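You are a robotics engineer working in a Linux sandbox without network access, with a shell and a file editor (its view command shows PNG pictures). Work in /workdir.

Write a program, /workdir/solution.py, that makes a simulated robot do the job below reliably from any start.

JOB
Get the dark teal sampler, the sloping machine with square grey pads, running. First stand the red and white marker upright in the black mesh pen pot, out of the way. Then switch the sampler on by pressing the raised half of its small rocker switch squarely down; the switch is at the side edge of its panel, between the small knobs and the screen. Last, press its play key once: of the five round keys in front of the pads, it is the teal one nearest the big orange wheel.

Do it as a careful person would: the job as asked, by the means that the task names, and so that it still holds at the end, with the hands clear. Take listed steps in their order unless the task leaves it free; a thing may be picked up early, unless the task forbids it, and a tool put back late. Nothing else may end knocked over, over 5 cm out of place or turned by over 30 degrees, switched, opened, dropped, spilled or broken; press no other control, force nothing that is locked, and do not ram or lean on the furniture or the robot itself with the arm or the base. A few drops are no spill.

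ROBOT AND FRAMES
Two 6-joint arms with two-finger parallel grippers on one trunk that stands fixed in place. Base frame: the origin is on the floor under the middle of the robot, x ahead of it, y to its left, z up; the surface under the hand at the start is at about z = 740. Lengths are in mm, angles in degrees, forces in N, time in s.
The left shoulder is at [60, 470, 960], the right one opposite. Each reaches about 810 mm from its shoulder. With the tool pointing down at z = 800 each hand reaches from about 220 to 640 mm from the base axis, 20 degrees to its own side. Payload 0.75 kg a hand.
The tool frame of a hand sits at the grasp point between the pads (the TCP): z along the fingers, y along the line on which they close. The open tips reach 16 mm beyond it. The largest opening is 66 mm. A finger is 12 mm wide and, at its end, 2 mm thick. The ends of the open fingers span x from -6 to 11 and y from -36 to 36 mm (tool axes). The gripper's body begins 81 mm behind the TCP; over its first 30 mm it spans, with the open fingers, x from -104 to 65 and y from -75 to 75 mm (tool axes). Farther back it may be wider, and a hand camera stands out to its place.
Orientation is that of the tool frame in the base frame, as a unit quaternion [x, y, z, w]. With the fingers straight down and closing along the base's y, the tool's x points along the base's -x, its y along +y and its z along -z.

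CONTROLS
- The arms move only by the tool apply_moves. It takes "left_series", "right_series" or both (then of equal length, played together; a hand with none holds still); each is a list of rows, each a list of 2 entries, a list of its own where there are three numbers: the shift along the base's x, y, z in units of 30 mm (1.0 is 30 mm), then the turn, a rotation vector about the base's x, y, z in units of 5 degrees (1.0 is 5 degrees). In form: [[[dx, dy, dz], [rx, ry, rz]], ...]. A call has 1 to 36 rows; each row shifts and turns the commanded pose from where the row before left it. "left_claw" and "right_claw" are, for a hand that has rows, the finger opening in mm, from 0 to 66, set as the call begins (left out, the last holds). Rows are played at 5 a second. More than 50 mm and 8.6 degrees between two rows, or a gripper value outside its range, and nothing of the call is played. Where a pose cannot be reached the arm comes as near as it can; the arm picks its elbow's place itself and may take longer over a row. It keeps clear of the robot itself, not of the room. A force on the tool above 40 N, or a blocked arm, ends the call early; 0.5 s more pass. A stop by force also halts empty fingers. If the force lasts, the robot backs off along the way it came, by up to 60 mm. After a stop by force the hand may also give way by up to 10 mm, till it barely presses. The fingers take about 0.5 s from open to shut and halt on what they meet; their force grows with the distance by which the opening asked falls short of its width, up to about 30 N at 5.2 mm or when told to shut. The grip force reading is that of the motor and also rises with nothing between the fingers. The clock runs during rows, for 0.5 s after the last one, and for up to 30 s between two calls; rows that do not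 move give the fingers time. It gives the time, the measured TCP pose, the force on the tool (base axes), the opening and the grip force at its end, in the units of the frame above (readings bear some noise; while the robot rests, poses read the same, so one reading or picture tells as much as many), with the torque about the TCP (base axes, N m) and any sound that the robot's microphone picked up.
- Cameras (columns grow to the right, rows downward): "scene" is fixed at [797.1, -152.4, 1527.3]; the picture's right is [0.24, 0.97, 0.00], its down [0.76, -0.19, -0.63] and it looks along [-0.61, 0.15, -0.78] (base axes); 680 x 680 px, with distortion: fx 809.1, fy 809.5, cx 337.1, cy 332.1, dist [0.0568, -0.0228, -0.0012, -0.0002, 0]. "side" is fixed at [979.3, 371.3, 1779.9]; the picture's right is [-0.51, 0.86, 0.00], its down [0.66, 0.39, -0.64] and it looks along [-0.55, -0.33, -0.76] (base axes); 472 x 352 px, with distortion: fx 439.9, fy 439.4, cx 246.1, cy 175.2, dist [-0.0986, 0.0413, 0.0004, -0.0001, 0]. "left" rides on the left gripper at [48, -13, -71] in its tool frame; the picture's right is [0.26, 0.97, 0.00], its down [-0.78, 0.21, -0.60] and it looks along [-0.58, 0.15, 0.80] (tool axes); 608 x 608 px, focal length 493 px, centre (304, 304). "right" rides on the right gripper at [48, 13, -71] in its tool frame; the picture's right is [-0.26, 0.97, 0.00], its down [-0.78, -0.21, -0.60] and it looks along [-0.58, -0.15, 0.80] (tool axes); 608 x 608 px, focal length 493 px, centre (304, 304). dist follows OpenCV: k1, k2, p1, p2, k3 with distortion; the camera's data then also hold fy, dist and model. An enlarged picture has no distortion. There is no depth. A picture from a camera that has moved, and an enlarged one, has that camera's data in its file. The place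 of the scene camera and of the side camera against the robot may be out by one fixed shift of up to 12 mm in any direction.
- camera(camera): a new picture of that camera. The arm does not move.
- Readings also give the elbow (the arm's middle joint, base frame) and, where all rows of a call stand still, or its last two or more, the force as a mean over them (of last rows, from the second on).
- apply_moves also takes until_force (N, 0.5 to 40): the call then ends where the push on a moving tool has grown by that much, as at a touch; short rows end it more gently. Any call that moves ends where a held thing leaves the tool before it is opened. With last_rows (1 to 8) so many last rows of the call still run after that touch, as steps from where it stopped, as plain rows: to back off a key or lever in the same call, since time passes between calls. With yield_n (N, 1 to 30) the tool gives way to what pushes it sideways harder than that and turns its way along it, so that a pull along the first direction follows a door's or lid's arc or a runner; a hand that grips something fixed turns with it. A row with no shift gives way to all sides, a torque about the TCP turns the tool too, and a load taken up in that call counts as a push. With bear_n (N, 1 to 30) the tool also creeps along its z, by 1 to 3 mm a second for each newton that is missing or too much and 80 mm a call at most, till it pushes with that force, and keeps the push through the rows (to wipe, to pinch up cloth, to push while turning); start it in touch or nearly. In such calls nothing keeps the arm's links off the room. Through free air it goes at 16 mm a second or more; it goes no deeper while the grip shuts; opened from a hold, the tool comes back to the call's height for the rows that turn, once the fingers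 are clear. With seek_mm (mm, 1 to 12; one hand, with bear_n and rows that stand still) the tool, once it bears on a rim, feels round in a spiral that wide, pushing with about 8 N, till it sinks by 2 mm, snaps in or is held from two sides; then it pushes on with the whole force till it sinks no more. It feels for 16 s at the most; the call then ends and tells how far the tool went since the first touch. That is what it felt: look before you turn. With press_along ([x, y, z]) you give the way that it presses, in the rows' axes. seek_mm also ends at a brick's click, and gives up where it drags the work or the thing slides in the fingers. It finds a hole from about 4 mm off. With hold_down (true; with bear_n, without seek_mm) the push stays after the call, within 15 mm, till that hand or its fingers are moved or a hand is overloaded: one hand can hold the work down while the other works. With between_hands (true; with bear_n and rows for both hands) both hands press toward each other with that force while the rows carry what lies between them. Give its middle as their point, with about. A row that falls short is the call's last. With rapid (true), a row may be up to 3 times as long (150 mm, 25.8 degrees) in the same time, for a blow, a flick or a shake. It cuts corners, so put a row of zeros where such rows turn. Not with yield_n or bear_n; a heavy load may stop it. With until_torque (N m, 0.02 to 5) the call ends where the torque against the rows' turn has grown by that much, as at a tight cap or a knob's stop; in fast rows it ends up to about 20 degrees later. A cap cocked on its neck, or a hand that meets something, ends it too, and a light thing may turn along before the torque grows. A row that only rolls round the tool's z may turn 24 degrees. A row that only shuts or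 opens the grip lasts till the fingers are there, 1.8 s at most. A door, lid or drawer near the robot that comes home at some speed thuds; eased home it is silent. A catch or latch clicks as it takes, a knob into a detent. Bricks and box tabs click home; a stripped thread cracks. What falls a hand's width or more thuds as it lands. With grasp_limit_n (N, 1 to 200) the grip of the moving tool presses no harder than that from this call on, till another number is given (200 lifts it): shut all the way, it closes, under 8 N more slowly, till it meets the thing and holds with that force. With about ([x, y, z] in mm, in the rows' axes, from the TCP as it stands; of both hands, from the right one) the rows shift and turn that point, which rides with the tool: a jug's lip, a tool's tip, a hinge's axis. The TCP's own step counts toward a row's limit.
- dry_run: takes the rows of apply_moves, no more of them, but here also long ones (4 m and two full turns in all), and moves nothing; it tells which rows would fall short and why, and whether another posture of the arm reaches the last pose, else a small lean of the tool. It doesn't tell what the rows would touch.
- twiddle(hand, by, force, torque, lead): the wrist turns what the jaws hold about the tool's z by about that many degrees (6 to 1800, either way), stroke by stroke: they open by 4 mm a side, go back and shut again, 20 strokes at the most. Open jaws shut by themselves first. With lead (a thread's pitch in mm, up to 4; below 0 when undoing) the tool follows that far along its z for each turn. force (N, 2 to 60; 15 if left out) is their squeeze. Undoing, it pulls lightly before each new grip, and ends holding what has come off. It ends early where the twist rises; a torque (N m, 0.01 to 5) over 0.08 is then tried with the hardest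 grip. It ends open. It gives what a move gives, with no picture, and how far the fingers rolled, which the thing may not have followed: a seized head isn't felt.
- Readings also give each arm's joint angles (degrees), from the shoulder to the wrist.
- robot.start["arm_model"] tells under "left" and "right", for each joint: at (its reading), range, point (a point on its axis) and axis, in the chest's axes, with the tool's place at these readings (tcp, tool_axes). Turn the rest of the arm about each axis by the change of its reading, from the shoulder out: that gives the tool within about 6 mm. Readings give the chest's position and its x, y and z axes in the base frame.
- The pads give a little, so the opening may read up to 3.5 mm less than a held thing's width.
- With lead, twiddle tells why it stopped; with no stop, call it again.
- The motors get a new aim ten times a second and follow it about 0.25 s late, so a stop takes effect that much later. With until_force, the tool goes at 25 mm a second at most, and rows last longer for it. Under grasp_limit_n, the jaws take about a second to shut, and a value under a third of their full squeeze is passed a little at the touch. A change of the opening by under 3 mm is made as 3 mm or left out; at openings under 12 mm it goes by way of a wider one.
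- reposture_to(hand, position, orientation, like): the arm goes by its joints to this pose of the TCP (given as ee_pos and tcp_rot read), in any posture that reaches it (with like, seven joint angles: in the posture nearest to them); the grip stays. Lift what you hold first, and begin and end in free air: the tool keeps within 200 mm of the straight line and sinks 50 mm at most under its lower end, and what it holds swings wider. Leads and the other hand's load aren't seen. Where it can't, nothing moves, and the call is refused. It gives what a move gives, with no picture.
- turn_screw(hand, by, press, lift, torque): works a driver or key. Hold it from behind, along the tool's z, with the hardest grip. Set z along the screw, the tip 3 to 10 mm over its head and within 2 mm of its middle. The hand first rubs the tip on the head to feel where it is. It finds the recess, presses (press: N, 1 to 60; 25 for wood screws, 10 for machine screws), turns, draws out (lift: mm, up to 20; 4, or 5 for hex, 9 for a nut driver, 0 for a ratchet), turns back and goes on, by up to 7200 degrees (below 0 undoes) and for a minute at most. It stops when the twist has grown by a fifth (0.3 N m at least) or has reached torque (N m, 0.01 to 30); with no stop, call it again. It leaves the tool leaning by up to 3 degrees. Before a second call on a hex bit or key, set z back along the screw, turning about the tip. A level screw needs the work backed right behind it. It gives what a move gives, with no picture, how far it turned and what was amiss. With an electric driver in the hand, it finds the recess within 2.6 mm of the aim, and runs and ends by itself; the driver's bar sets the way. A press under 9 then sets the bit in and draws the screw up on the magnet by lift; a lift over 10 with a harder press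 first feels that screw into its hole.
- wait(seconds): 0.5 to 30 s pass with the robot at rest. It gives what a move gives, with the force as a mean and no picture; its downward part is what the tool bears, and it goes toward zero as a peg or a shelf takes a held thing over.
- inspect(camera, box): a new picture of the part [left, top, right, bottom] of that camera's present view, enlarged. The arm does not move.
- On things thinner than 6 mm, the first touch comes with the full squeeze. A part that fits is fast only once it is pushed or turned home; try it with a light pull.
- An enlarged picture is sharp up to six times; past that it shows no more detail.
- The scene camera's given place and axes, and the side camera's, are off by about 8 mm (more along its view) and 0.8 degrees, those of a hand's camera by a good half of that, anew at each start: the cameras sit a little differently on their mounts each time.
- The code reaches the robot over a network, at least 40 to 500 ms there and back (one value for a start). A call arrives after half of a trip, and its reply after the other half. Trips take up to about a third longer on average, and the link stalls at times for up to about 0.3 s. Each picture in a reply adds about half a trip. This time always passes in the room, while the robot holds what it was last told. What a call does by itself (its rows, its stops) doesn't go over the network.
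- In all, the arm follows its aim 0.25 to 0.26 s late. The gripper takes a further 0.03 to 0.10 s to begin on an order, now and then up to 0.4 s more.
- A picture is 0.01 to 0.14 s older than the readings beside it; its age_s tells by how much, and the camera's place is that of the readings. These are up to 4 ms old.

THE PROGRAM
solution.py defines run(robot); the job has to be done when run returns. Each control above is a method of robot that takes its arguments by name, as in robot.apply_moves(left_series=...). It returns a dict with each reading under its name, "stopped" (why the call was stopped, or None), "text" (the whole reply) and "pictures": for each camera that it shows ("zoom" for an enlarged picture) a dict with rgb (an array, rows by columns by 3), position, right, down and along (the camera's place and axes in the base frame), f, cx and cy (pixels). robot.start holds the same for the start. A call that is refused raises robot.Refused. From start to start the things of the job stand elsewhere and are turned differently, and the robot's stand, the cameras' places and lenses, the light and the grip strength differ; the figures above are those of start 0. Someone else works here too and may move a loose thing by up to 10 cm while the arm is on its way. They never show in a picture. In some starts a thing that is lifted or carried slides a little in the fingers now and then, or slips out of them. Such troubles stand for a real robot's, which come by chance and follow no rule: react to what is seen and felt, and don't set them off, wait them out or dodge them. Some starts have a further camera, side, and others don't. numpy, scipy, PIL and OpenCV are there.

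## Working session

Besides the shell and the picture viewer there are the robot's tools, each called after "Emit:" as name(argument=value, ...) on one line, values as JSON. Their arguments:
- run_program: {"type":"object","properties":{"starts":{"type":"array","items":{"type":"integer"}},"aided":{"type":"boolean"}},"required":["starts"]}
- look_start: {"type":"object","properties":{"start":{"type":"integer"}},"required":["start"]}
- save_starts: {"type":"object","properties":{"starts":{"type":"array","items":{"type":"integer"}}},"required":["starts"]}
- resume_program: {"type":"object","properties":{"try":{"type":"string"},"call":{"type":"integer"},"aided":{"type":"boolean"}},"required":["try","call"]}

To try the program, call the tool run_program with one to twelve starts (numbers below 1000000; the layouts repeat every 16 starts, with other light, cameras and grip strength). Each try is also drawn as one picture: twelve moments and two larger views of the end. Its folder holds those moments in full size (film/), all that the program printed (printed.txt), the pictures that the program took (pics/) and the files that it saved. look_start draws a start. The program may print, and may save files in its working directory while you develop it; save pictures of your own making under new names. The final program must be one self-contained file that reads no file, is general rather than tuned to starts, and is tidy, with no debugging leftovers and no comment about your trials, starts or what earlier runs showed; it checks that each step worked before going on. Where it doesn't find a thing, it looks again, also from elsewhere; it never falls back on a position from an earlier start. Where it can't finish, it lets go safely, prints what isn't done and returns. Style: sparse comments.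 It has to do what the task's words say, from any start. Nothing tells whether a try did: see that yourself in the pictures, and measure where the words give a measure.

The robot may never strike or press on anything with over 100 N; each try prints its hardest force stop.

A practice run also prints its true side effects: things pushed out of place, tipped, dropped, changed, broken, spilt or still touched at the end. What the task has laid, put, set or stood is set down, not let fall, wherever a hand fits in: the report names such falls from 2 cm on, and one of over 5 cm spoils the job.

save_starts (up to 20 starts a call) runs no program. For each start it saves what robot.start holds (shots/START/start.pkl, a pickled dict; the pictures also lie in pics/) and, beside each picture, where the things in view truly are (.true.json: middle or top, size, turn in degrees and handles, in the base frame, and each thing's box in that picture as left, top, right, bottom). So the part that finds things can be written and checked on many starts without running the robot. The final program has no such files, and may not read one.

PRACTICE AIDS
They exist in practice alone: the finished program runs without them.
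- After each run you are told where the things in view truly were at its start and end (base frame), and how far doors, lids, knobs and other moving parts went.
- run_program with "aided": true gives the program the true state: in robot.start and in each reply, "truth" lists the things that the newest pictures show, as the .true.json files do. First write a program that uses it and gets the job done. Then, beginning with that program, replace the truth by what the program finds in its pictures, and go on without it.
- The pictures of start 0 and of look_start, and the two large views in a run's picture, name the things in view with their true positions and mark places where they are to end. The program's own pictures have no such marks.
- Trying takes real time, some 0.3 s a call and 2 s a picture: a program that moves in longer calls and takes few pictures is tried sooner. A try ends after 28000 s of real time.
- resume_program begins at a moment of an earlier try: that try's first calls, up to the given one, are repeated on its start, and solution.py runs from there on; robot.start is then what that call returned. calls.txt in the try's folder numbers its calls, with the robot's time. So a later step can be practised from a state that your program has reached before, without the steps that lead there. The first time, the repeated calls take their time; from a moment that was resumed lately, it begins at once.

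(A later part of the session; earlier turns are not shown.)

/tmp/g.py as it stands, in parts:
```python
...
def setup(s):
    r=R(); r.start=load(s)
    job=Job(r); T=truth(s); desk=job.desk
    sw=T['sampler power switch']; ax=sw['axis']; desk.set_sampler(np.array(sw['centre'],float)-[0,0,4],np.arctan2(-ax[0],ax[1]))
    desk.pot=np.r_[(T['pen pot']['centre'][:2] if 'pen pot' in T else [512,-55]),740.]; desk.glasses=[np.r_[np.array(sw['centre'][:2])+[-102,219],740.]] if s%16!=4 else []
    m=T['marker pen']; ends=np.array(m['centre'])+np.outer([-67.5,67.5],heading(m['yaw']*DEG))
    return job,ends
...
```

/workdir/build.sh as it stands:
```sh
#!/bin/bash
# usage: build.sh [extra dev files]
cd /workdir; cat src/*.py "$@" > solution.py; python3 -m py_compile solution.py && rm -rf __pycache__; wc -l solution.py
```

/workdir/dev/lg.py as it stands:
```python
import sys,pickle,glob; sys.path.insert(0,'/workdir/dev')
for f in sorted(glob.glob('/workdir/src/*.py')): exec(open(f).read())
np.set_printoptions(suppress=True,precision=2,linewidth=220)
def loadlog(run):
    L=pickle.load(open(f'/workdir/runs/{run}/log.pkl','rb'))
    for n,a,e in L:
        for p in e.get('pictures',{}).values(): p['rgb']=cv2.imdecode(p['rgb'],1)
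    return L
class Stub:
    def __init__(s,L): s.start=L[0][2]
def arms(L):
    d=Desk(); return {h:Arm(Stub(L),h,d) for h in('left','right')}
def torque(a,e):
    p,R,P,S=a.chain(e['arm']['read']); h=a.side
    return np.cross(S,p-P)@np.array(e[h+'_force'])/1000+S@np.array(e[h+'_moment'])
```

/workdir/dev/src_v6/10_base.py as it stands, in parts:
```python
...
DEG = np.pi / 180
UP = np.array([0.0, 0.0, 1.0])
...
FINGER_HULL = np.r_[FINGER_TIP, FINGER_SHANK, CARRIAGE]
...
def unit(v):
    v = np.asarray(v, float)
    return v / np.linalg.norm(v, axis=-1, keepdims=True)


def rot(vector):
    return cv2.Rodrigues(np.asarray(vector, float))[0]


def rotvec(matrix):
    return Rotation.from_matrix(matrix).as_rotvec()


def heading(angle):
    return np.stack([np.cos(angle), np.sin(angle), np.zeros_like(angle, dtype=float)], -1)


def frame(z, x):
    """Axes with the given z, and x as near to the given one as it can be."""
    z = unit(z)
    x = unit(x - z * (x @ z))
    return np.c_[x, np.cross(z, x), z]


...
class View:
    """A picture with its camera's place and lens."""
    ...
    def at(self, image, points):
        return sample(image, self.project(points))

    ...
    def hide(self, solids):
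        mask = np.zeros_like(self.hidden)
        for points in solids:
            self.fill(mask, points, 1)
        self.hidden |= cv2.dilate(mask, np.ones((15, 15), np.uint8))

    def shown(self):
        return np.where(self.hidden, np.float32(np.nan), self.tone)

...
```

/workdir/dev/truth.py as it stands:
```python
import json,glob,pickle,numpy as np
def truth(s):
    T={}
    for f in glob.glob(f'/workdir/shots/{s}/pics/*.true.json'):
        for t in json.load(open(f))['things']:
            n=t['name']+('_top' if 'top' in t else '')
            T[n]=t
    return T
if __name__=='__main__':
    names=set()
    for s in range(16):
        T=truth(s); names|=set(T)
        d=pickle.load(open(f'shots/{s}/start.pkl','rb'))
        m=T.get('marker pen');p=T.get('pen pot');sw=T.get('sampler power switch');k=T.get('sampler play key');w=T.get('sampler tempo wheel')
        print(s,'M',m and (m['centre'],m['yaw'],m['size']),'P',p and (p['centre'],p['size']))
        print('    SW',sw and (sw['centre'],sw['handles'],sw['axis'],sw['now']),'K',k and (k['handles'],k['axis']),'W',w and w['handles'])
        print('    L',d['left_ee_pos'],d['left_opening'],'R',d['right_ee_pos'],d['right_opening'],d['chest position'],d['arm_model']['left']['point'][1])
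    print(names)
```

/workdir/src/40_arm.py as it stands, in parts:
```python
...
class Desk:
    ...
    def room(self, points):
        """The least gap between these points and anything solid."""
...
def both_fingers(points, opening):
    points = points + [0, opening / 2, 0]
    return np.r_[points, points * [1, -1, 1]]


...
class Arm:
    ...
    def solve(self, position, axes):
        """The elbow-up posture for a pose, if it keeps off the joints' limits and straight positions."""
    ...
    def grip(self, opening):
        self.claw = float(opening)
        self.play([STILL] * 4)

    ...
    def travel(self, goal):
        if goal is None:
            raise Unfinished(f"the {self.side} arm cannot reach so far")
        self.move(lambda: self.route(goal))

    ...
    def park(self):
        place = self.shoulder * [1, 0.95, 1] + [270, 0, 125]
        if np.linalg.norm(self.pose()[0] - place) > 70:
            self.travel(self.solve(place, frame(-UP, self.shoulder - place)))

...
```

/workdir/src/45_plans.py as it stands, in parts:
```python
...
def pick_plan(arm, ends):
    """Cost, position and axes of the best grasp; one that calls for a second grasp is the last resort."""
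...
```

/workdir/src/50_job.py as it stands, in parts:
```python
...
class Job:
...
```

View /tmp/a.png

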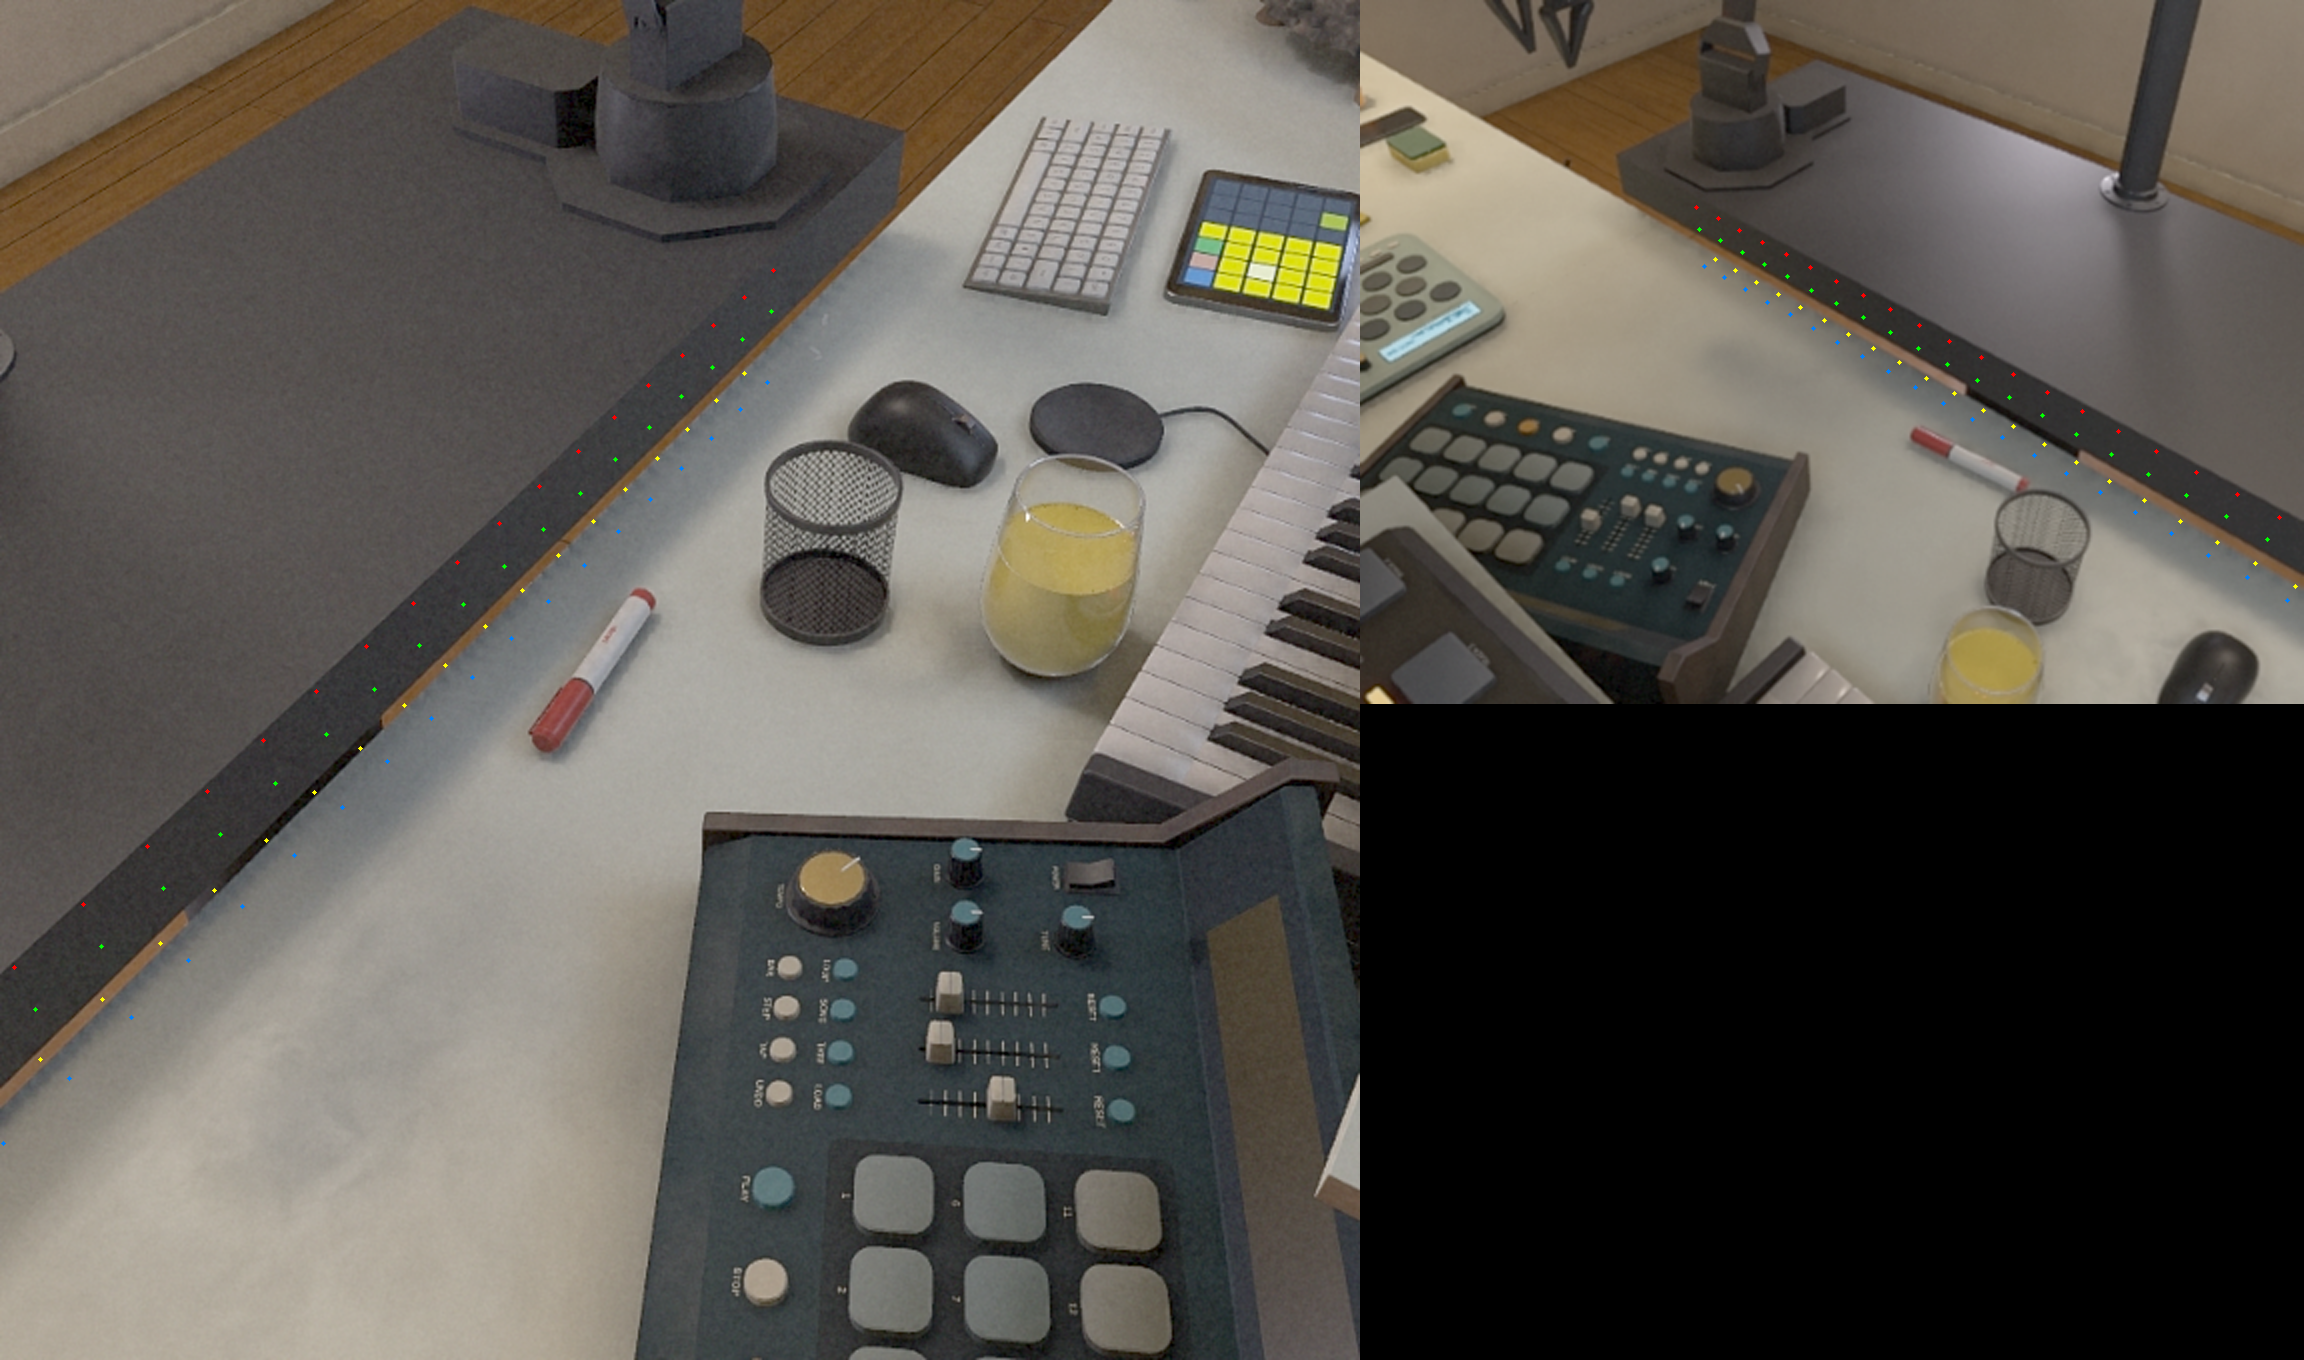

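```bash
cd /workdir && cat dev/spy.py | head -90; cat > dev/s2.py <<'E'
import glob,re,collections
seen={}
for f in sorted(glob.glob('/workdir/runs/*/notes.txt')):
    s=int(f.split('start')[1].split('/')[0]); L=open(f).read().splitlines(); ms=[];ps=[]
    for l in L:
        m=re.search(r' m \[([^\]]*)\]/(-?\d+)',l)
        if m:
            v=[float(x) for x in m.group(1).split()]
            if v[2]>752: break
            if not ms or abs(v[0]-ms[-1][0])+abs(v[1]-ms[-1][1])>20: ms.append((v[0],v[1],int(m.group(2))))
    if ms: seen.setdefault(s,set()).add(tuple(ms))
print(len(seen))
for s,v in sorted(seen.items()):
    w=[x for x in v if len(x)>1]
    if w: print(s,s%16,w)
E
python3 dev/s2.py
```

```text
import pickle as _pickle, time as _time, traceback as _tb
np.set_printoptions(suppress=True, precision=1, linewidth=200)
class Spy:
    echo = False
    def __init__(s, robot):
        s._r = robot; s.start = robot.start; s.Refused = robot.Refused; s.log = []; s.clock = 0; s.last = robot.start
        s._keep('start', {}, robot.start)
    def _keep(s, name, args, d):
        e = dict(d)
        if 'pictures' in e:
            e['pictures'] = {c: dict(p, rgb=cv2.imencode('.png', np.asarray(p['rgb']))[1]) for c, p in e['pictures'].items()}
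        s.log.append((name, args, e))
        if 'clock' in d: s.clock = d['clock']
        if 'left_ee_pos' in d: s.last = d
        if 'truth' in d: s.truth = d['truth']
    def __getattr__(s, name):
        f = getattr(s._r, name)
        def g(**args):
            d = f(**args); s._keep(name, args, d)
            if name == 'apply_moves':
                extra = [l for l in d['text'].split('\n') if not l.startswith(('left', 'right', 'chest', 'clock', 'stops so far'))]
                if extra: say('reply', [x[:130] for x in extra])
            return d
        return g
    def save(s): _pickle.dump(s.log, open('log.pkl', 'wb'))
SPY = None
NOTES = []
def say(*a):
    NOTES.append(' '.join(str(x) for x in ('#%d' % len(SPY.log), 't=%.0f' % SPY.clock) + a))
    if getattr(SPY, 'echo', False): print(NOTES[-1])
def wrap(cls, name, after):
    f = getattr(cls, name)
    def g(self, *a, **k):
        r = f(self, *a, **k); after(self, r, *a, **k); return r
    setattr(cls, name, g)
def _refit(j, r):
    for a in j.arms:
        if a.sightings:
            m = a.misfits(a.errors, j.desk.origin, j.desk.yaw); n = 6 * len(a.sightings)
            say('fit', a.side, len(a.sightings), 'dq', a.errors[:6] / DEG, 'mnt', a.errors[6:9] / DEG, a.errors[9:], 'org', j.desk.origin, '%.1f' % (j.desk.yaw / DEG),
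                'res', np.abs(m[-n:]).reshape(-1, 6).max(1), 'fing %.2f' % (np.sqrt((m[12:-n] ** 2).mean()) if a.finger_marks else -1))
wrap(Job, 'refit', _refit)
wrap(Job, 'sight_panel', lambda j, r, a, v: say('sightings', a.side, len(a.sightings)))
wrap(Arm, 'mark_fingers', lambda a, r, v: say('fingers', a.side, a.finger_marks and len(a.finger_marks[0])))
wrap(Arm, 'line', lambda a, r, p, R, *x, **k: say('line', a.side[0], p, 'miss', a.pose()[0] - p, rotvec(a.pose()[1] @ R.T) / DEG, 'F', SPY.last[a.side + '_force'], 'op', a.opening, 'el %.0f' % (a.posture[2] / DEG)))
wrap(Arm, 'travel', lambda a, r, q, *x, **k: say('travel', a.side[0], q / DEG, 'at', a.pose()[0], 'miss', a.pose()[0] - a.pose(q)[0], 'band', (a.lag[:, 1] / DEG * 10).round(), 'bias', (a.lag[:, 0] / DEG * 10).round()))
wrap(Arm, 'anchor', lambda a, r: say('anchor', a.side, a.anchored, 'aim-read', (a.aim - a.read) / DEG * 10))
def wrapf(name, after):
    f = globals()[name]
    def g(*a, **k):
        r = f(*a, **k); after(r, *a, **k); return r
    globals()[name] = g
def tr():
    T = {t['name']: t for t in getattr(SPY, 'truth', []) if 'centre' in t}
    return ' '.join('%s %s/%d' % (n[0], np.array(T[n]['centre']).round(), T[n]['yaw']) for n in ('marker pen', 'pen pot') if n in T)
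def _look(a, v):
    SPY.log[-1][2]['snap'] = dict(pos=v.position, axes=v.axes, pose=a.pose(), table=a.desk.table, pot=a.desk.pot, load=a.load, opening=a.opening, side=a.side, origin=a.desk.origin, yaw=a.desk.yaw)
wrap(Arm, 'look', _look)
wrapf('press_plan', lambda r, a, p, s: say('press plan', a.side, '%.0f' % r[0], r[1] is not None and (r[1][:, 2] @ a.desk.axes * 100).round(), r[2]))
wrapf('pick_plan', lambda r, a, e: say('pick plan', a.side, '%.0f' % r[0], r[1], r[1] is not None and 'held %s lean %.0f' % (((e - r[1]) @ r[2]).ravel().round(), np.arcsin(r[2][2, 1]) / DEG)))
wrapf('fit_marker', lambda r, v, e, b, *x: say('MARK', '%.2f' % r[1], r[0].mean(0), 'ax', (unit(r[0][1] - r[0][0]) * 100).round(), 'moved', np.linalg.norm(r[0] - e, axis=1), tr()))
wrapf('find_marker', lambda r, v, t: say('find_marker', r is not None and r.mean(0), tr()))
wrapf('find_pot', lambda r, *a: say('find_pot', r[0], '%.2f' % r[1], tr()))
wrapf('stands_in_pot', lambda r, *a: say('STANDS', r, tr()))
wrap(Job, 'measure_hold', lambda j, r, a, v: say('HOLD', r.ravel().round(), a.opening))
wrapf('screen_glow', lambda r, *a: say('GLOW %.2f' % r))
wrap(Job, 'pot_stays', lambda j, r, a, v: say('POTSTAYS', r))
wrap(Job, 'lay_down', lambda j, r, a: (say('LAID'), print('laid down')))
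wrap(Job, "press", lambda j, r, w, p, s, d, *x: (say('CLICKS', r.side, d, r.clicks), print('press', r.side[0], d, 'clicks', r.clicks)))
Lost.__init__ = lambda s: (say('LOST', _tb.extract_stack()[-2].name), print('lost in', _tb.extract_stack()[-2].name))[0]
def _fol(a, r, path, free=True, rapid=False):
    if r: print('stop:', r[:70], 'elbow %.0f' % (a.posture[2] / DEG))
    SPY.log[-1][2]['arm'] = dict(side=a.side, aim=a.aim.copy(), read=a.read.copy(), sense=a.sense.copy(), stopped=r, free=free)
wrap(Arm, 'follow', _fol)
_run = run
def run(robot):
    global SPY
    SPY = robot if isinstance(robot, Spy) else Spy(robot)
    t0 = _time.process_time()
    try:
        _run(SPY)
    except Exception:
        print(_tb.format_exc()); say(_tb.format_exc())
    finally:
        print('calls', len(SPY.log), 'pics', sum(n in ('camera', 'inspect') for n, a, e in SPY.log), 'cpu %.0f' % (_time.process_time() - t0))
        if not getattr(SPY, 'echo', False):
            SPY.save(); open('notes.txt', 'w').write('\n'.join(NOTES) + '\n')
71
11 11 [((325.0, 118.0, -151), (298.0, 111.0, -147))]
15 15 [((360.0, 39.0, 45), (298.0, 47.0, 48))]
20 4 [((288.0, -66.0, 31), (360.0, -86.0, 25))]
21 5 [((281.0, 127.0, -51), (308.0, 151.0, -51)), ((281.0, 127.0, -51), (346.0, 98.0, -49))]
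22 6 [((303.0, 91.0, 87), (317.0, 71.0, 87))]
24 8 [((231.0, 61.0, 93), (216.0, 53.0, 102))]
25 9 [((253.0, 185.0, -111), (183.0, 229.0, 54))]
28 12 [((324.0, 140.0, 63), (347.0, 120.0, 64))]
114 2 [((304.0, 139.0, -158), (258.0, 69.0, -156))]
201 9 [((253.0, 185.0, -110), (269.0, 97.0, -108))]
204 12 [((324.0, 140.0, 63), (386.0, 156.0, 49))]
213 5 [((281.0, 127.0, -51), (273.0, 46.0, -55))]
224 0 [((245.0, 64.0, -83), (197.0, -10.0, -87))]
227 3 [((333.0, 116.0, -179), (260.0, 144.0, 178))]
238 14 [((277.0, 17.0, 55), (337.0, -13.0, 51))]
249 9 [((253.0, 185.0, -111), (282.0, 117.0, -109))]
258 2 [((304.0, 139.0, -158), (253.0, 80.0, -156))]
```

```bash
cd /workdir && cat dev/xlib.py | head -60; echo ------; cat dev/x4.py | head -60; echo -----; cat dev/fake.py; grep -l "dry_run" -r dev runs/*/solution.py | head
```

```text
import numpy as np, cv2, pickle
from scipy.spatial.transform import Rotation as Rot
def rv(v): return Rot.from_rotvec(v).as_matrix()
def lg(R): return Rot.from_matrix(R).as_rotvec()
def unit(v): v=np.asarray(v,float); return v/np.linalg.norm(v)
def toolR(z,x):
    z=unit(z); x=np.asarray(x,float); x=unit(x-z*(x@z)); return np.c_[x,np.cross(z,x),z]
VERB=0
class X:
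    def __init__(s,robot):
        s.r=robot; s.last=robot.start; s.log=[]
        s.cmd={h:s.pose(h) for h in('left','right')}
        s.keep('start',robot.start)
    def pose(s,h,d=None):
        d=d or s.last
        return np.array(d[h+'_ee_pos'],float),Rot.from_quat(d[h+'_tcp_rot']).as_matrix()
    def keep(s,tag,d):
        e=dict(d); e['tag']=tag; e['cmd']={h:(p.copy(),R.copy()) for h,(p,R) in s.cmd.items()}
        if 'left_ee_pos' not in e:
            for k,v in s.last.items():
                if k.startswith(('left_','right_')): e[k]=v
        s.log.append(e)
    def save(s): pickle.dump(s.log,open('log.pkl','wb'))
    def go(s,h,p,R=None,claw=None,step=30,ang=6,tag='go',still=0,**kw):
        p0,R0=s.cmd[h]; R=R0 if R is None else R; p=np.asarray(p,float)
        w=np.degrees(lg(R@R0.T)); n=max(1,int(np.ceil(max(np.linalg.norm(p-p0)/step,np.linalg.norm(w)/ang))))
        rows=[[list((p-p0)/n/30),list(w/n/5)]]*n+[[[0,0,0],[0,0,0]]]*still
        for i in range(0,len(rows),36):
            a={h+'_series':rows[i:i+36]}
            if claw is not None: a[h+'_claw']=claw
            s.last=s.r.apply_moves(**a,**kw)
            if s.last['stopped']: break
        s.cmd[h]=(p,R); s.keep(tag,s.last)
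        q,Q=s.pose(h)
        if VERB: print(tag,h,'t',s.last['clock'],'cmd',p.round(1),'err',(q-p).round(1),np.degrees(lg(Q@R.T)).round(1),'F',s.last[h+'_force'],'J',s.last[h+'_joint angles'],s.last[h+'_opening'],s.last['stopped'],list(s.last.get('pictures',{})))
        return s.last
    def pic(s,c,tag='pic'):
        d=s.r.camera(camera=c); s.keep(tag,d); return d
    def zoom(s,c,box,tag='zoom'):
        d=s.r.inspect(camera=c,box=box); s.keep(tag,d); return d
------
def run(robot):
    x=X(robot)
    D=toolR([0,0,-1],[-1,0,0])
    x.go('left',[330,400,1100],D)
    K=Kin(robot.start,'right'); h='right'
    out=unit([508,487,0]); t=np.radians(36); R=toolR(out*np.sin(t)-[0,0,np.cos(t)],-out)
    x.go(h,[450,-100,1000],R,claw=0); x.go(h,[540,-10,930],R)
    print(robot.dry_run(right_series=[[[1,0,0],[0,0,0]],[[10,0,0],[0,0,0]]])['text'])
    q0,_=K.ik(*x.cmd[h],jq(x.last,h)); 
    sg=np.array([1,-1,1,1,1,1])
    for a in list(np.arange(.5,4.1,.5))+list(np.arange(3.5,-3.1,-.5))+[-3,-3,-3,0,2,0,.3,.6,.9,1.2,1.5,1.8,2.1]:
        q=q0+np.radians(a)*sg; p,Rr,_,_=K.fk(q); x.go(h,p,Rr,tag='sw')
        qq,_=K.ik(*x.pose(h),q)
        print('%5.1f'%a,np.degrees((qq-q0)*sg).round(2),np.degrees((q-qq)).round(2))
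    x.last=robot.wait(seconds=5); print(np.degrees((K.ik(*x.pose(h),q)[0]-q0)*sg).round(2))
    x.go(h,[380,-200,950],D); x.go(h,[330,-200,800],D)
    for k in range(2):
        d=x.go(h,[330,-200,720],D,step=5,until_force=8,tag='touch'); print(d['stopped'],'|',[l for l in d['text'].split('\n') if not l.startswith(('left','chest'))], x.pose(h)[0], 'truth' in d)
        d=x.go(h,x.cmd[h][0],D,tag='still'); print(x.pose(h)[0],d['right_force'])
        for i in range(3):
            d=x.go(h,x.cmd[h][0]+[0,0,10],D,tag='up'); print(x.pose(h)[0],d['right_force'])
        x.cmd[h]=(np.array([330,-200,x.pose(h)[0][2]]),D)
    d=robot.reposture_to(hand=h,position=[330,-200,900],orientation=[0,1,0,0]); print(d['clock'],d['right_ee_pos'],d['right_tcp_rot'],d['text'][:200])
    x.save()
-----
# kinematic stand-in: catches plain bugs before a real run
import sys,pickle; sys.path.insert(0,'/workdir/dev')
import numpy as np
from cam import load
G={}; exec(open('/workdir/solution.py').read(),G); globals().update({k:v for k,v in G.items() if not k.startswith('__')})
class R:
    class Refused(Exception): pass
r=R(); r.start=load(int(sys.argv[1]))
G['SPY']=Spy(r); G['SPY'].echo=True
job=Job(r); job.find_sampler(); print(job.desk.origin,job.desk.yaw/DEG)
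import time
for p in(ROCKER,PLAY_KEY):
    t=time.time(); arm,axes,tip=next(job.press_plans(p)); q=arm.solve(job.desk.on_panel(p)-axes@tip,axes); print(arm.side,q/DEG,np.arccos(-axes[2,2])/DEG,tip,arm.clearance(q,0),time.time()-t)
for arm in job.arms:
    t=time.time(); V=arm.viewpoints(job.desk.on_panel(PANEL_MIDDLE),290); print(arm.side,len(V),time.time()-t,[round(np.arccos(-s[2])/DEG) for q,s in V])
    place = arm.shoulder * [1, 0.95, 1] + [270, 0, 125]; q=arm.solve(place, frame(-UP, arm.shoulder - place)); print(q/DEG, arm.route(arm.posture,q,66)[0],arm.clearance(q,66))
dev/x4.py
runs/007_start1/solution.py
```

```bash
cd /workdir && cat > dev/s3.py <<'E'
from lg import *
# fit the slab's top and bottom front edges and the desk edge in calibrated hand views
runs=[r.split('/')[-1] for r in sorted(glob.glob('/workdir/runs/04[345]_*'))]
X=np.arange(150,200,1.); Z=np.arange(755,850,1.); acc=np.zeros((len(X),len(Z))); n=0
for r in runs:
    try: L=loadlog(r)
    except Exception as e: continue
    cal=False
    for name,a,e in L:
        s=e.get('snap')
        if s is None or s['origin'] is None or not (s['opening']<50): continue
        v=View(e['pictures'][s['side']]); v.position,v.axes=s['pos'],s['axes']
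        P,A=s['pose']; v.hide(np.split(P+both_fingers(FINGER_HULL,s['opening'])@A.T,2))
        t=v.shown(); ys=np.arange(-200,400,6.)
        G=np.stack(np.meshgrid(X,Z,ys,indexing='ij'),-1)[...,[0,2,1]]
        d=unit(np.cross(G-v.position,[0,1,0]))
        g=np.abs(np.nanmean(v.at(t,G+0.8*d)-v.at(t,G-0.8*d),-1)); cnt=np.isfinite(v.at(t,G)).sum(-1)
        g=np.where(cnt>10,np.nan_to_num(g),0)
        if g.max()>0.05: acc+=np.minimum(g,0.15); n+=1
print(n)
im=(acc/acc.max()*255).astype(np.uint8).T[::-1]
cv2.imwrite('/tmp/a.png',cv2.resize(im,None,fx=8,fy=8,interpolation=cv2.INTER_NEAREST))
for lo,hi in((755,800),(800,850)):
    m=acc*((Z>=lo)&(Z<hi)); i,j=np.unravel_index(m.argmax(),m.shape); print(X[i],Z[j],m.max())
E
cd dev && python3 s3.py 2>&1 | tail -5
```

```text
/workdir/dev/s3.py:17: RuntimeWarning: Mean of empty slice
  g=np.abs(np.nanmean(v.at(t,G+0.8*d)-v.at(t,G-0.8*d),-1)); cnt=np.isfinite(v.at(t,G)).sum(-1)
108
181.0 771.0 6.141357260029508
184.0 835.0 2.9671598268905655
```

View /tmp/a.png

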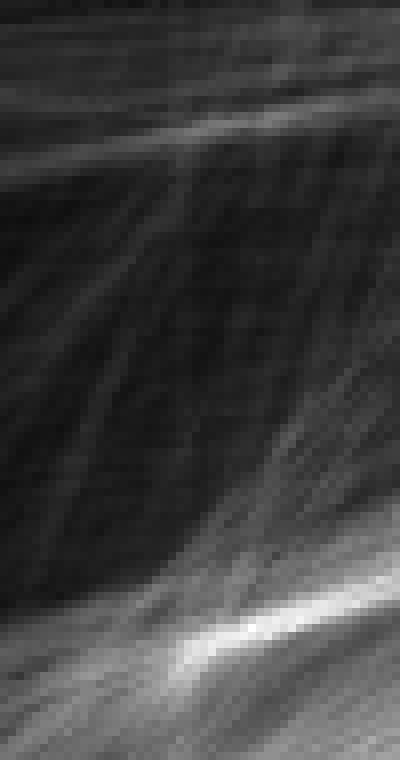

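```bash
cd /workdir && cat > dev/s4.py <<'E'

def run(robot):
    np.set_printoptions(suppress=True, precision=1, linewidth=200)
    job = Job(robot); arm = job.arms[0]
    for a in job.arms: a.park()
    down = np.array([0, 1., 0])
    def pose(x, slant, lean):
        axes = rot(down * lean * DEG) @ frame(np.sin(slant * DEG) * down - np.cos(slant * DEG) * UP, -down)
        return np.array([x, -50, 749]) - axes @ [3, 0, 11], axes
    p, A = pose(260, 14, 21); print(A[:, 2])
    arm.claw = 42.
    arm.travel(arm.solve(p + 120 * UP, A))
    for claw in (42., 12.):
        arm.grip(claw)
        for slant, lean in ((14, 21), (0, 35), (0, 0)):
            P0, A0 = arm.pose(arm.aim)
            p, A = pose(280, slant, lean)
            rows = [[((p - P0) / 30).tolist(), (rotvec(A @ A0.T) / (5 * DEG)).tolist()]] + [[[-5 / 30, 0, 0], [0, 0, 0]]] * 26
            print(claw, slant, lean, robot.dry_run(left_series=rows)['text'][:900])
E
./build.sh dev/s4.py
```

```text
1304 solution.py
```

Emit:
run_program(starts=[0], aided=true)

```text
start 0: the program crashed; ended at 12 s after 4 calls; force stops 0; side effects: none; picture: runs/046_start0/film.png
truly, at the start (base frame, mm): marker pen middle [245.0, 64.0, 749.0], turned -83.0 degrees; pen pot top [332.0, 196.0, 744.0], turned 130.0 degrees; sampler power switch middle [568.0, 17.0, 822.0], turned to -12.0 degrees (shut -12.0, open 12.0); sampler play key middle [514.0, -196.0, 807.0], slid to -0.0 (shut 0.0, open 2.0); sampler tempo wheel middle [464.0, -50.0, 814.0], turned to 90.0 degrees (shut 0.0, open 270.0); pen pot middle [332.0, 196.0, 789.0], turned 130.0 degrees; sampler bar key middle [466.0, -96.0, 806.0], slid to -0.0 (shut 0.0, open 2.0); sampler step key middle [475.0, -116.0, 806.0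], slid to -0.0 (shut 0.0, open 2.0); sampler tap key middle [485.0, -135.0, 806.0], slid to -0.0 (shut 0.0, open 2.0); sampler loop key middle [490.0, -85.0, 808.0], slid to -0.0 (shut 0.0, open 2.0); sampler song key middle [499.0, -105.0, 808.0], slid to -0.0 (shut 0.0, open 2.0); sampler undo key middle [494.0, -155.0, 806.0], slid to -0.0 (shut 0.0, open 2.0); sampler trim key middle [508.0, -125.0, 808.0], slid to -0.0 (shut 0.0, open 2.0); sampler load key middle [517.0, -144.0, 808.0], slid to -0.0 (shut 0.0, open 2.0); sampler record gain knob middle [513.0, -8.0, 823.0], turned to 135.0 degrees (shut 0.0, open 270.0); sampler volume knob middle [529.0, -42.0, 823.0], turned to 135.0 degrees (shut 0.0, open 270.0)
truly, at the end (base frame, mm): marker pen middle [245.0, 64.0, 749.0], turned -83.0 degrees; pen pot top [332.0, 196.0, 744.0], turned 130.0 degrees; sampler power switch middle [568.0, 17.0, 822.0], turned to -12.0 degrees (shut -12.0, open 12.0); sampler play key middle [514.0, -196.0, 807.0], slid to -0.0 (shut 0.0, open 2.0); computer mouse middle [315.0, 369.0, 761.0], turned -92.0 degrees; charging pad middle [412.0, 450.0, 745.0], turned -90.0 degrees; computer keyboard close bracket key middle [328.0, 597.0, 751.0], slid to -0.0 (shut 0.0, open 2.0); computer keyboard delete key middle [349.0, 601.0, 753.0], slid to -0.0 (shut 0.0, open 2.0); computer keyboard up key middle [287.0, 589.0, 748.0], slid to -0.0 (shut 0.0, open 2.0); computer keyboard right key middle [266.0, 585.0, 747.0], slid to -0.0 (shut 0.0, open 2.0); computer keyboard enter key middle [306.0, 604.0, 750.0], slid to -0.0 (shut 0.0, open 2.0); computer keyboard open bracket key middle [324.0, 618.0, 751.0], slid to -0.0 (shut 0.0, open 2.0); computer keyboard minus key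 middle [345.0, 622.0, 753.0], slid to -0.0 (shut 0.0, open 2.0); computer keyboard slash key middle [283.0, 610.0, 748.0], slid to -0.0 (shut 0.0, open 2.0); computer keyboard down key middle [262.0, 606.0, 747.0], slid to -0.0 (shut 0.0, open 2.0); midi keyboard middle d key middle [576.0, 428.0, 794.0], turned to -0.0 degrees (shut 0.0, open 3.0)
truly, parts that move: sampler power switch turns from -12 (shut) to 12 (open) degrees: -12 at the start, -12 to -12 on the way, -12 at the end; sampler play key slides from 0 (shut) to 2 (open) mm: -0 at the start, -0 to -0 on the way, -0 at the end; sampler tempo wheel turns from 0 (shut) to 270 (open) degrees: 90 at the start, 90 to 90 on the way, 90 at the end; sampler bar key slides from 0 (shut) to 2 (open) mm: -0 at the start, -0 to -0 on the way, -0 at the end; sampler step key slides from 0 (shut) to 2 (open) mm: -0 at the start, -0 to -0 on the way, -0 at the end; sampler tap key slides from 0 (shut) to 2 (open) mm: -0 at the start, -0 to -0 on the way, -0 at the end; sampler loop key slides from 0 (shut) to 2 (open) mm: -0 at the start, -0 to -0 on the way, -0 at the end; sampler song key slides from 0 (shut) to 2 (open) mm: -0 at the start, -0 to -0 on the way, -0 at the end
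[-0.3  0.2 -0.9]
Traceback (most recent call last):
  File "solution.py", line 1297, in run
    arm.travel(arm.solve(p + 120 * UP, A))
    ~~~~~~~~~~^^^^^^^^^^^^^^^^^^^^^^^^^^^^
  File "solution.py", line 699, in travel
    raise Unfinished(f"the {self.side} arm cannot reach so far")
<run_path>.Unfinished: the left arm cannot reach so far
```

```bash
cd /workdir && sed -i 's/\[x, -50, 749\]/[x, 120, 749]/' dev/s4.py && ./build.sh dev/s4.py
```

```text
1304 solution.py
```

Emit:
run_program(starts=[0], aided=true)

```text
start 0: the program ran to its end; ended at 23 s after 13 calls; force stops 0; side effects: none; picture: runs/047_start0/film.png
truly, at the start (base frame, mm): marker pen middle [245.0, 64.0, 749.0], turned -83.0 degrees; pen pot top [332.0, 196.0, 744.0], turned 130.0 degrees; sampler power switch middle [568.0, 17.0, 822.0], turned to -12.0 degrees (shut -12.0, open 12.0); sampler play key middle [514.0, -196.0, 807.0], slid to -0.0 (shut 0.0, open 2.0); sampler tempo wheel middle [464.0, -50.0, 814.0], turned to 90.0 degrees (shut 0.0, open 270.0); pen pot middle [332.0, 196.0, 789.0], turned 130.0 degrees; sampler bar key middle [466.0, -96.0, 806.0], slid to -0.0 (shut 0.0, open 2.0); sampler step key middle [475.0, -116.0, 806.0], slid to -0.0 (shut 0.0, open 2.0); sampler tap key middle [485.0, -135.0, 806.0], slid to -0.0 (shut 0.0, open 2.0); sampler loop key middle [490.0, -85.0, 808.0], slid to -0.0 (shut 0.0, open 2.0); sampler song key middle [499.0, -105.0, 808.0], slid to -0.0 (shut 0.0, open 2.0); sampler undo key middle [494.0, -155.0, 806.0], slid to -0.0 (shut 0.0, open 2.0); sampler trim key middle [508.0, -125.0, 808.0], slid to -0.0 (shut 0.0, open 2.0); sampler load key middle [517.0, -144.0, 808.0], slid to -0.0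 (shut 0.0, open 2.0); sampler record gain knob middle [513.0, -8.0, 823.0], turned to 135.0 degrees (shut 0.0, open 270.0); sampler volume knob middle [529.0, -42.0, 823.0], turned to 135.0 degrees (shut 0.0, open 270.0)
truly, at the end (base frame, mm): marker pen middle [245.0, 64.0, 749.0], turned -83.0 degrees; pen pot top [332.0, 196.0, 744.0], turned 130.0 degrees; sampler power switch middle [568.0, 17.0, 822.0], turned to -12.0 degrees (shut -12.0, open 12.0); sampler play key middle [514.0, -196.0, 807.0], slid to -0.0 (shut 0.0, open 2.0); pen pot middle [332.0, 196.0, 789.0], turned 130.0 degrees; drinking glass middle [466.0, 236.0, 799.0], turned -90.0 degrees; sampler tempo wheel middle [464.0, -50.0, 814.0], turned to 90.0 degrees (shut 0.0, open 270.0); computer mouse middle [315.0, 369.0, 761.0], turned -92.0 degrees; sampler record gain knob middle [513.0, -8.0, 823.0], turned to 135.0 degrees (shut 0.0, open 270.0); sampler bar key middle [466.0, -96.0, 806.0], slid to -0.0 (shut 0.0, open 2.0); sampler loop key middle [490.0, -85.0, 808.0], slid to -0.0 (shut 0.0, open 2.0); sampler volume knob middle [529.0, -42.0, 823.0], turned to 135.0 degrees (shut 0.0, open 270.0); sampler step key middle [475.0, -116.0, 806.0], slid to -0.0 (shut 0.0, open 2.0); midi keyboard high a key middle [581.0, 169.0, 794.0], turned to -0.0 degrees (shut 0.0, open 3.0); sampler song key middle [499.0, -105.0, 808.0], slid to -0.0 (shut 0.0, open 2.0); midi keyboard high b key middle [587.0, 144.0, 794.0], turned to -0.0 degrees (shut 0.0, open 3.0)
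truly, parts that move: sampler power switch turns from -12 (shut) to 12 (open) degrees: -12 at the start, -12 to -12 on the way, -12 at the end; sampler play key slides from 0 (shut) to 2 (open) mm: -0 at the start, -0 to -0 on the way, -0 at the end; sampler tempo wheel turns from 0 (shut) to 270 (open) degrees: 90 at the start, 90 to 90 on the way, 90 at the end; sampler bar key slides from 0 (shut) to 2 (open) mm: -0 at the start, -0 to -0 on the way, -0 at the end; sampler step key slides from 0 (shut) to 2 (open) mm: -0 at the start, -0 to -0 on the way, -0 at the end; sampler tap key slides from 0 (shut) to 2 (open) mm: -0 at the start, -0 to -0 on the way, -0 at the end; sampler loop key slides from 0 (shut) to 2 (open) mm: -0 at the start, -0 to -0 on the way, -0 at the end; sampler song key slides from 0 (shut) to 2 (open) mm: -0 at the start, -0 to -0 on the way, -0 at the end
[-0.3  0.2 -0.9]
42.0 14 21 left hand would fall short: row 17, 18, 19, 20, 21, 22, 23, 24, 25, 26, 27 (row 17: the arm would meet the robot's body; short by 6.0 mm and 0.0 degrees; no clear posture reaches the last pose from here)
42.0 0 35 left hand would fall short: row 19, 20, 21, 22, 23, 24, 25, 26, 27 (row 19: the arm would meet the robot's body; short by 7.0 mm and 0.0 degrees; no clear posture reaches the last pose from here)
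42.0 0 0 left hand would fall short: row 7, 8, 9, 10, 11, 12, 13, 14, 15, 16, 17, 18, 19, 20, 21, 22, 23, 24, 25, 26, 27 (row 7: the arm would meet the robot's body; short by 4.0 mm and 0.0 degrees; no clear posture reaches the last pose from here)
12.0 14 21 left hand would fall short: row 20, 21, 22, 23, 24, 25, 26, 27 (row 20: the arm would meet the robot's body; short by 7.0 mm and 0.0 degrees; no clear posture reaches the last pose from here)
12.0 0 35 left hand would fall short: row 21, 22, 23, 24, 25, 26, 27 (row 21: the arm would meet the robot's body; short by 3.0 mm and 0.0 degrees; no clear posture reaches the last pose from here)
12.0 0 0 left hand would fall short: row 7, 8, 9, 10, 11, 12, 13, 14, 15, 16, 17, 18, 19, 20, 21, 22, 23, 24, 25, 26, 27 (row 7: the arm would meet the robot's body; short by 4.0 mm and 0.0 degrees; no clear posture reaches the last pose from here)
```

```bash
cd /workdir && grep -h "meet the robot\|short" runs/04[345]_*/notes.txt | cut -c1-200 | head; cat > dev/s5.py <<'E'
from g import *
from multiprocessing import Pool
def one(a):
    s,x,y,h=a
    job,_=setup(s); e=np.array([x,y,749.])+np.outer([-67.5,67.5],heading(h*DEG))
    d=job.desk; st=globals()['STAND_FRONT']; globals()['STAND_FRONT']=-999
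    ok=d.room(np.linspace(*e,14)+30*UP)>12; globals()['STAND_FRONT']=st
    if not ok: return '  . '
    best=min((pick_plan(a,e) for a in job.arms),key=lambda p:p[0])
    if best[1] is None: return ' XXX'
    return '%4d'%abs(round(np.arcsin(best[2][2,1])/DEG))
if __name__=='__main__':
  with Pool() as P:
    for h in (-90,90,-105,105,-75,75):
        xs=range(185,236,5); print('heading',h,' '.join('%4d'%x for x in xs))
        for y in (-60,0,60,120,200,260):
            print('   y %4d  '%y,' '.join(P.map(one,[(0,x,y,h) for x in xs])))
E
nproc; cd dev && time python3 s5.py
```

```text
2
heading -90  185  190  195  200  205  210  215  220  225  230  235
   y  -60     .    .   XXX  XXX  XXX   21   21   21   21   21   21
   y    0     .    .   XXX  XXX  XXX   21   21   21   21   21   21
   y   60     .    .   XXX  XXX  XXX   21   21   21   21   21   21
   y  120     .    .   XXX  XXX  XXX   21   21   21   21   21   21
   y  200     .    .   XXX  XXX  XXX   21   21   21   21   21   21
   y  260     .    .   XXX  XXX  XXX   21   21   21   21   21   21
heading 90  185  190  195  200  205  210  215  220  225  230  235
   y  -60     .    .   XXX  XXX  XXX   21   21   21   21   21   21
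   y    0     .    .   XXX  XXX  XXX   21   21   21   21   21   21
   y   60     .    .   XXX  XXX  XXX   21   21   21   14   21   21
   y  120     .    .   XXX  XXX  XXX   21   21   21   21   21   21
   y  200     .    .   XXX  XXX  XXX   21   21   21   21   21   21
   y  260     .    .   XXX  XXX  XXX   21   21   21   21   21   21
heading -105  185  190  195  200  205  210  215  220  225  230  235
   y  -60     .    .    .    .    .    21   21   21   21   14   14
   y    0     .    .    .    .    .    21   21   21   21   14   14
   y   60     .    .    .    .    .    14   14    7   21   21   21
   y  120     .    .    .    .    .    14   21   21   21   21   21
   y  200     .    .    .    .    .   XXX  XXX  XXX   21   21   21
   y  260     .    .    .    .    .    21   21   21   21   14   14
heading 105  185  190  195  200  205  210  215  220  225  230  235
   y  -60     .    .    .    .    .    21   21   21   21   14   14
   y    0     .    .    .    .    .    21   21   21   21   14   14
   y   60     .    .    .    .    .    21   21   21   14   14   14
   y  120     .    .    .    .    .    21   21   21   21   14   14
   y  200     .    .    .    .    .   XXX  XXX   21   21   21   21
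   y  260     .    .    .    .    .   XXX   21   21   21   21   21
heading -75  185  190  195  200  205  210  215  220  225  230  235
   y  -60     .    .    .    .    .    21   21   21   21   14   14
   y    0     .    .    .    .    .    21   21   21   21   14   14
   y   60     .    .    .    .    .    21   21   21   14   14   14
   y  120     .    .    .    .    .    21   21   21   21   14   14
   y  200     .    .    .    .    .   XXX  XXX   21   21   21   21
   y  260     .    .    .    .    .   XXX   14   21   21   21   21
heading 75  185  190  195  200  205  210  215  220  225  230  235
   y  -60     .    .    .    .    .    21   21   21   21   14   14
   y    0     .    .    .    .    .    21   21   21   21   14   14
   y   60     .    .    .    .    .    14   14    7   21   21   21
   y  120     .    .    .    .    .    14   14   21   21   21   21
   y  200     .    .    .    .    .   XXX  XXX  XXX   21   21   21
   y  260     .    .    .    .    .    21   21   21   21   14   14
real	2m5.341s
user	3m50.409s
sys	0m4.696s
```

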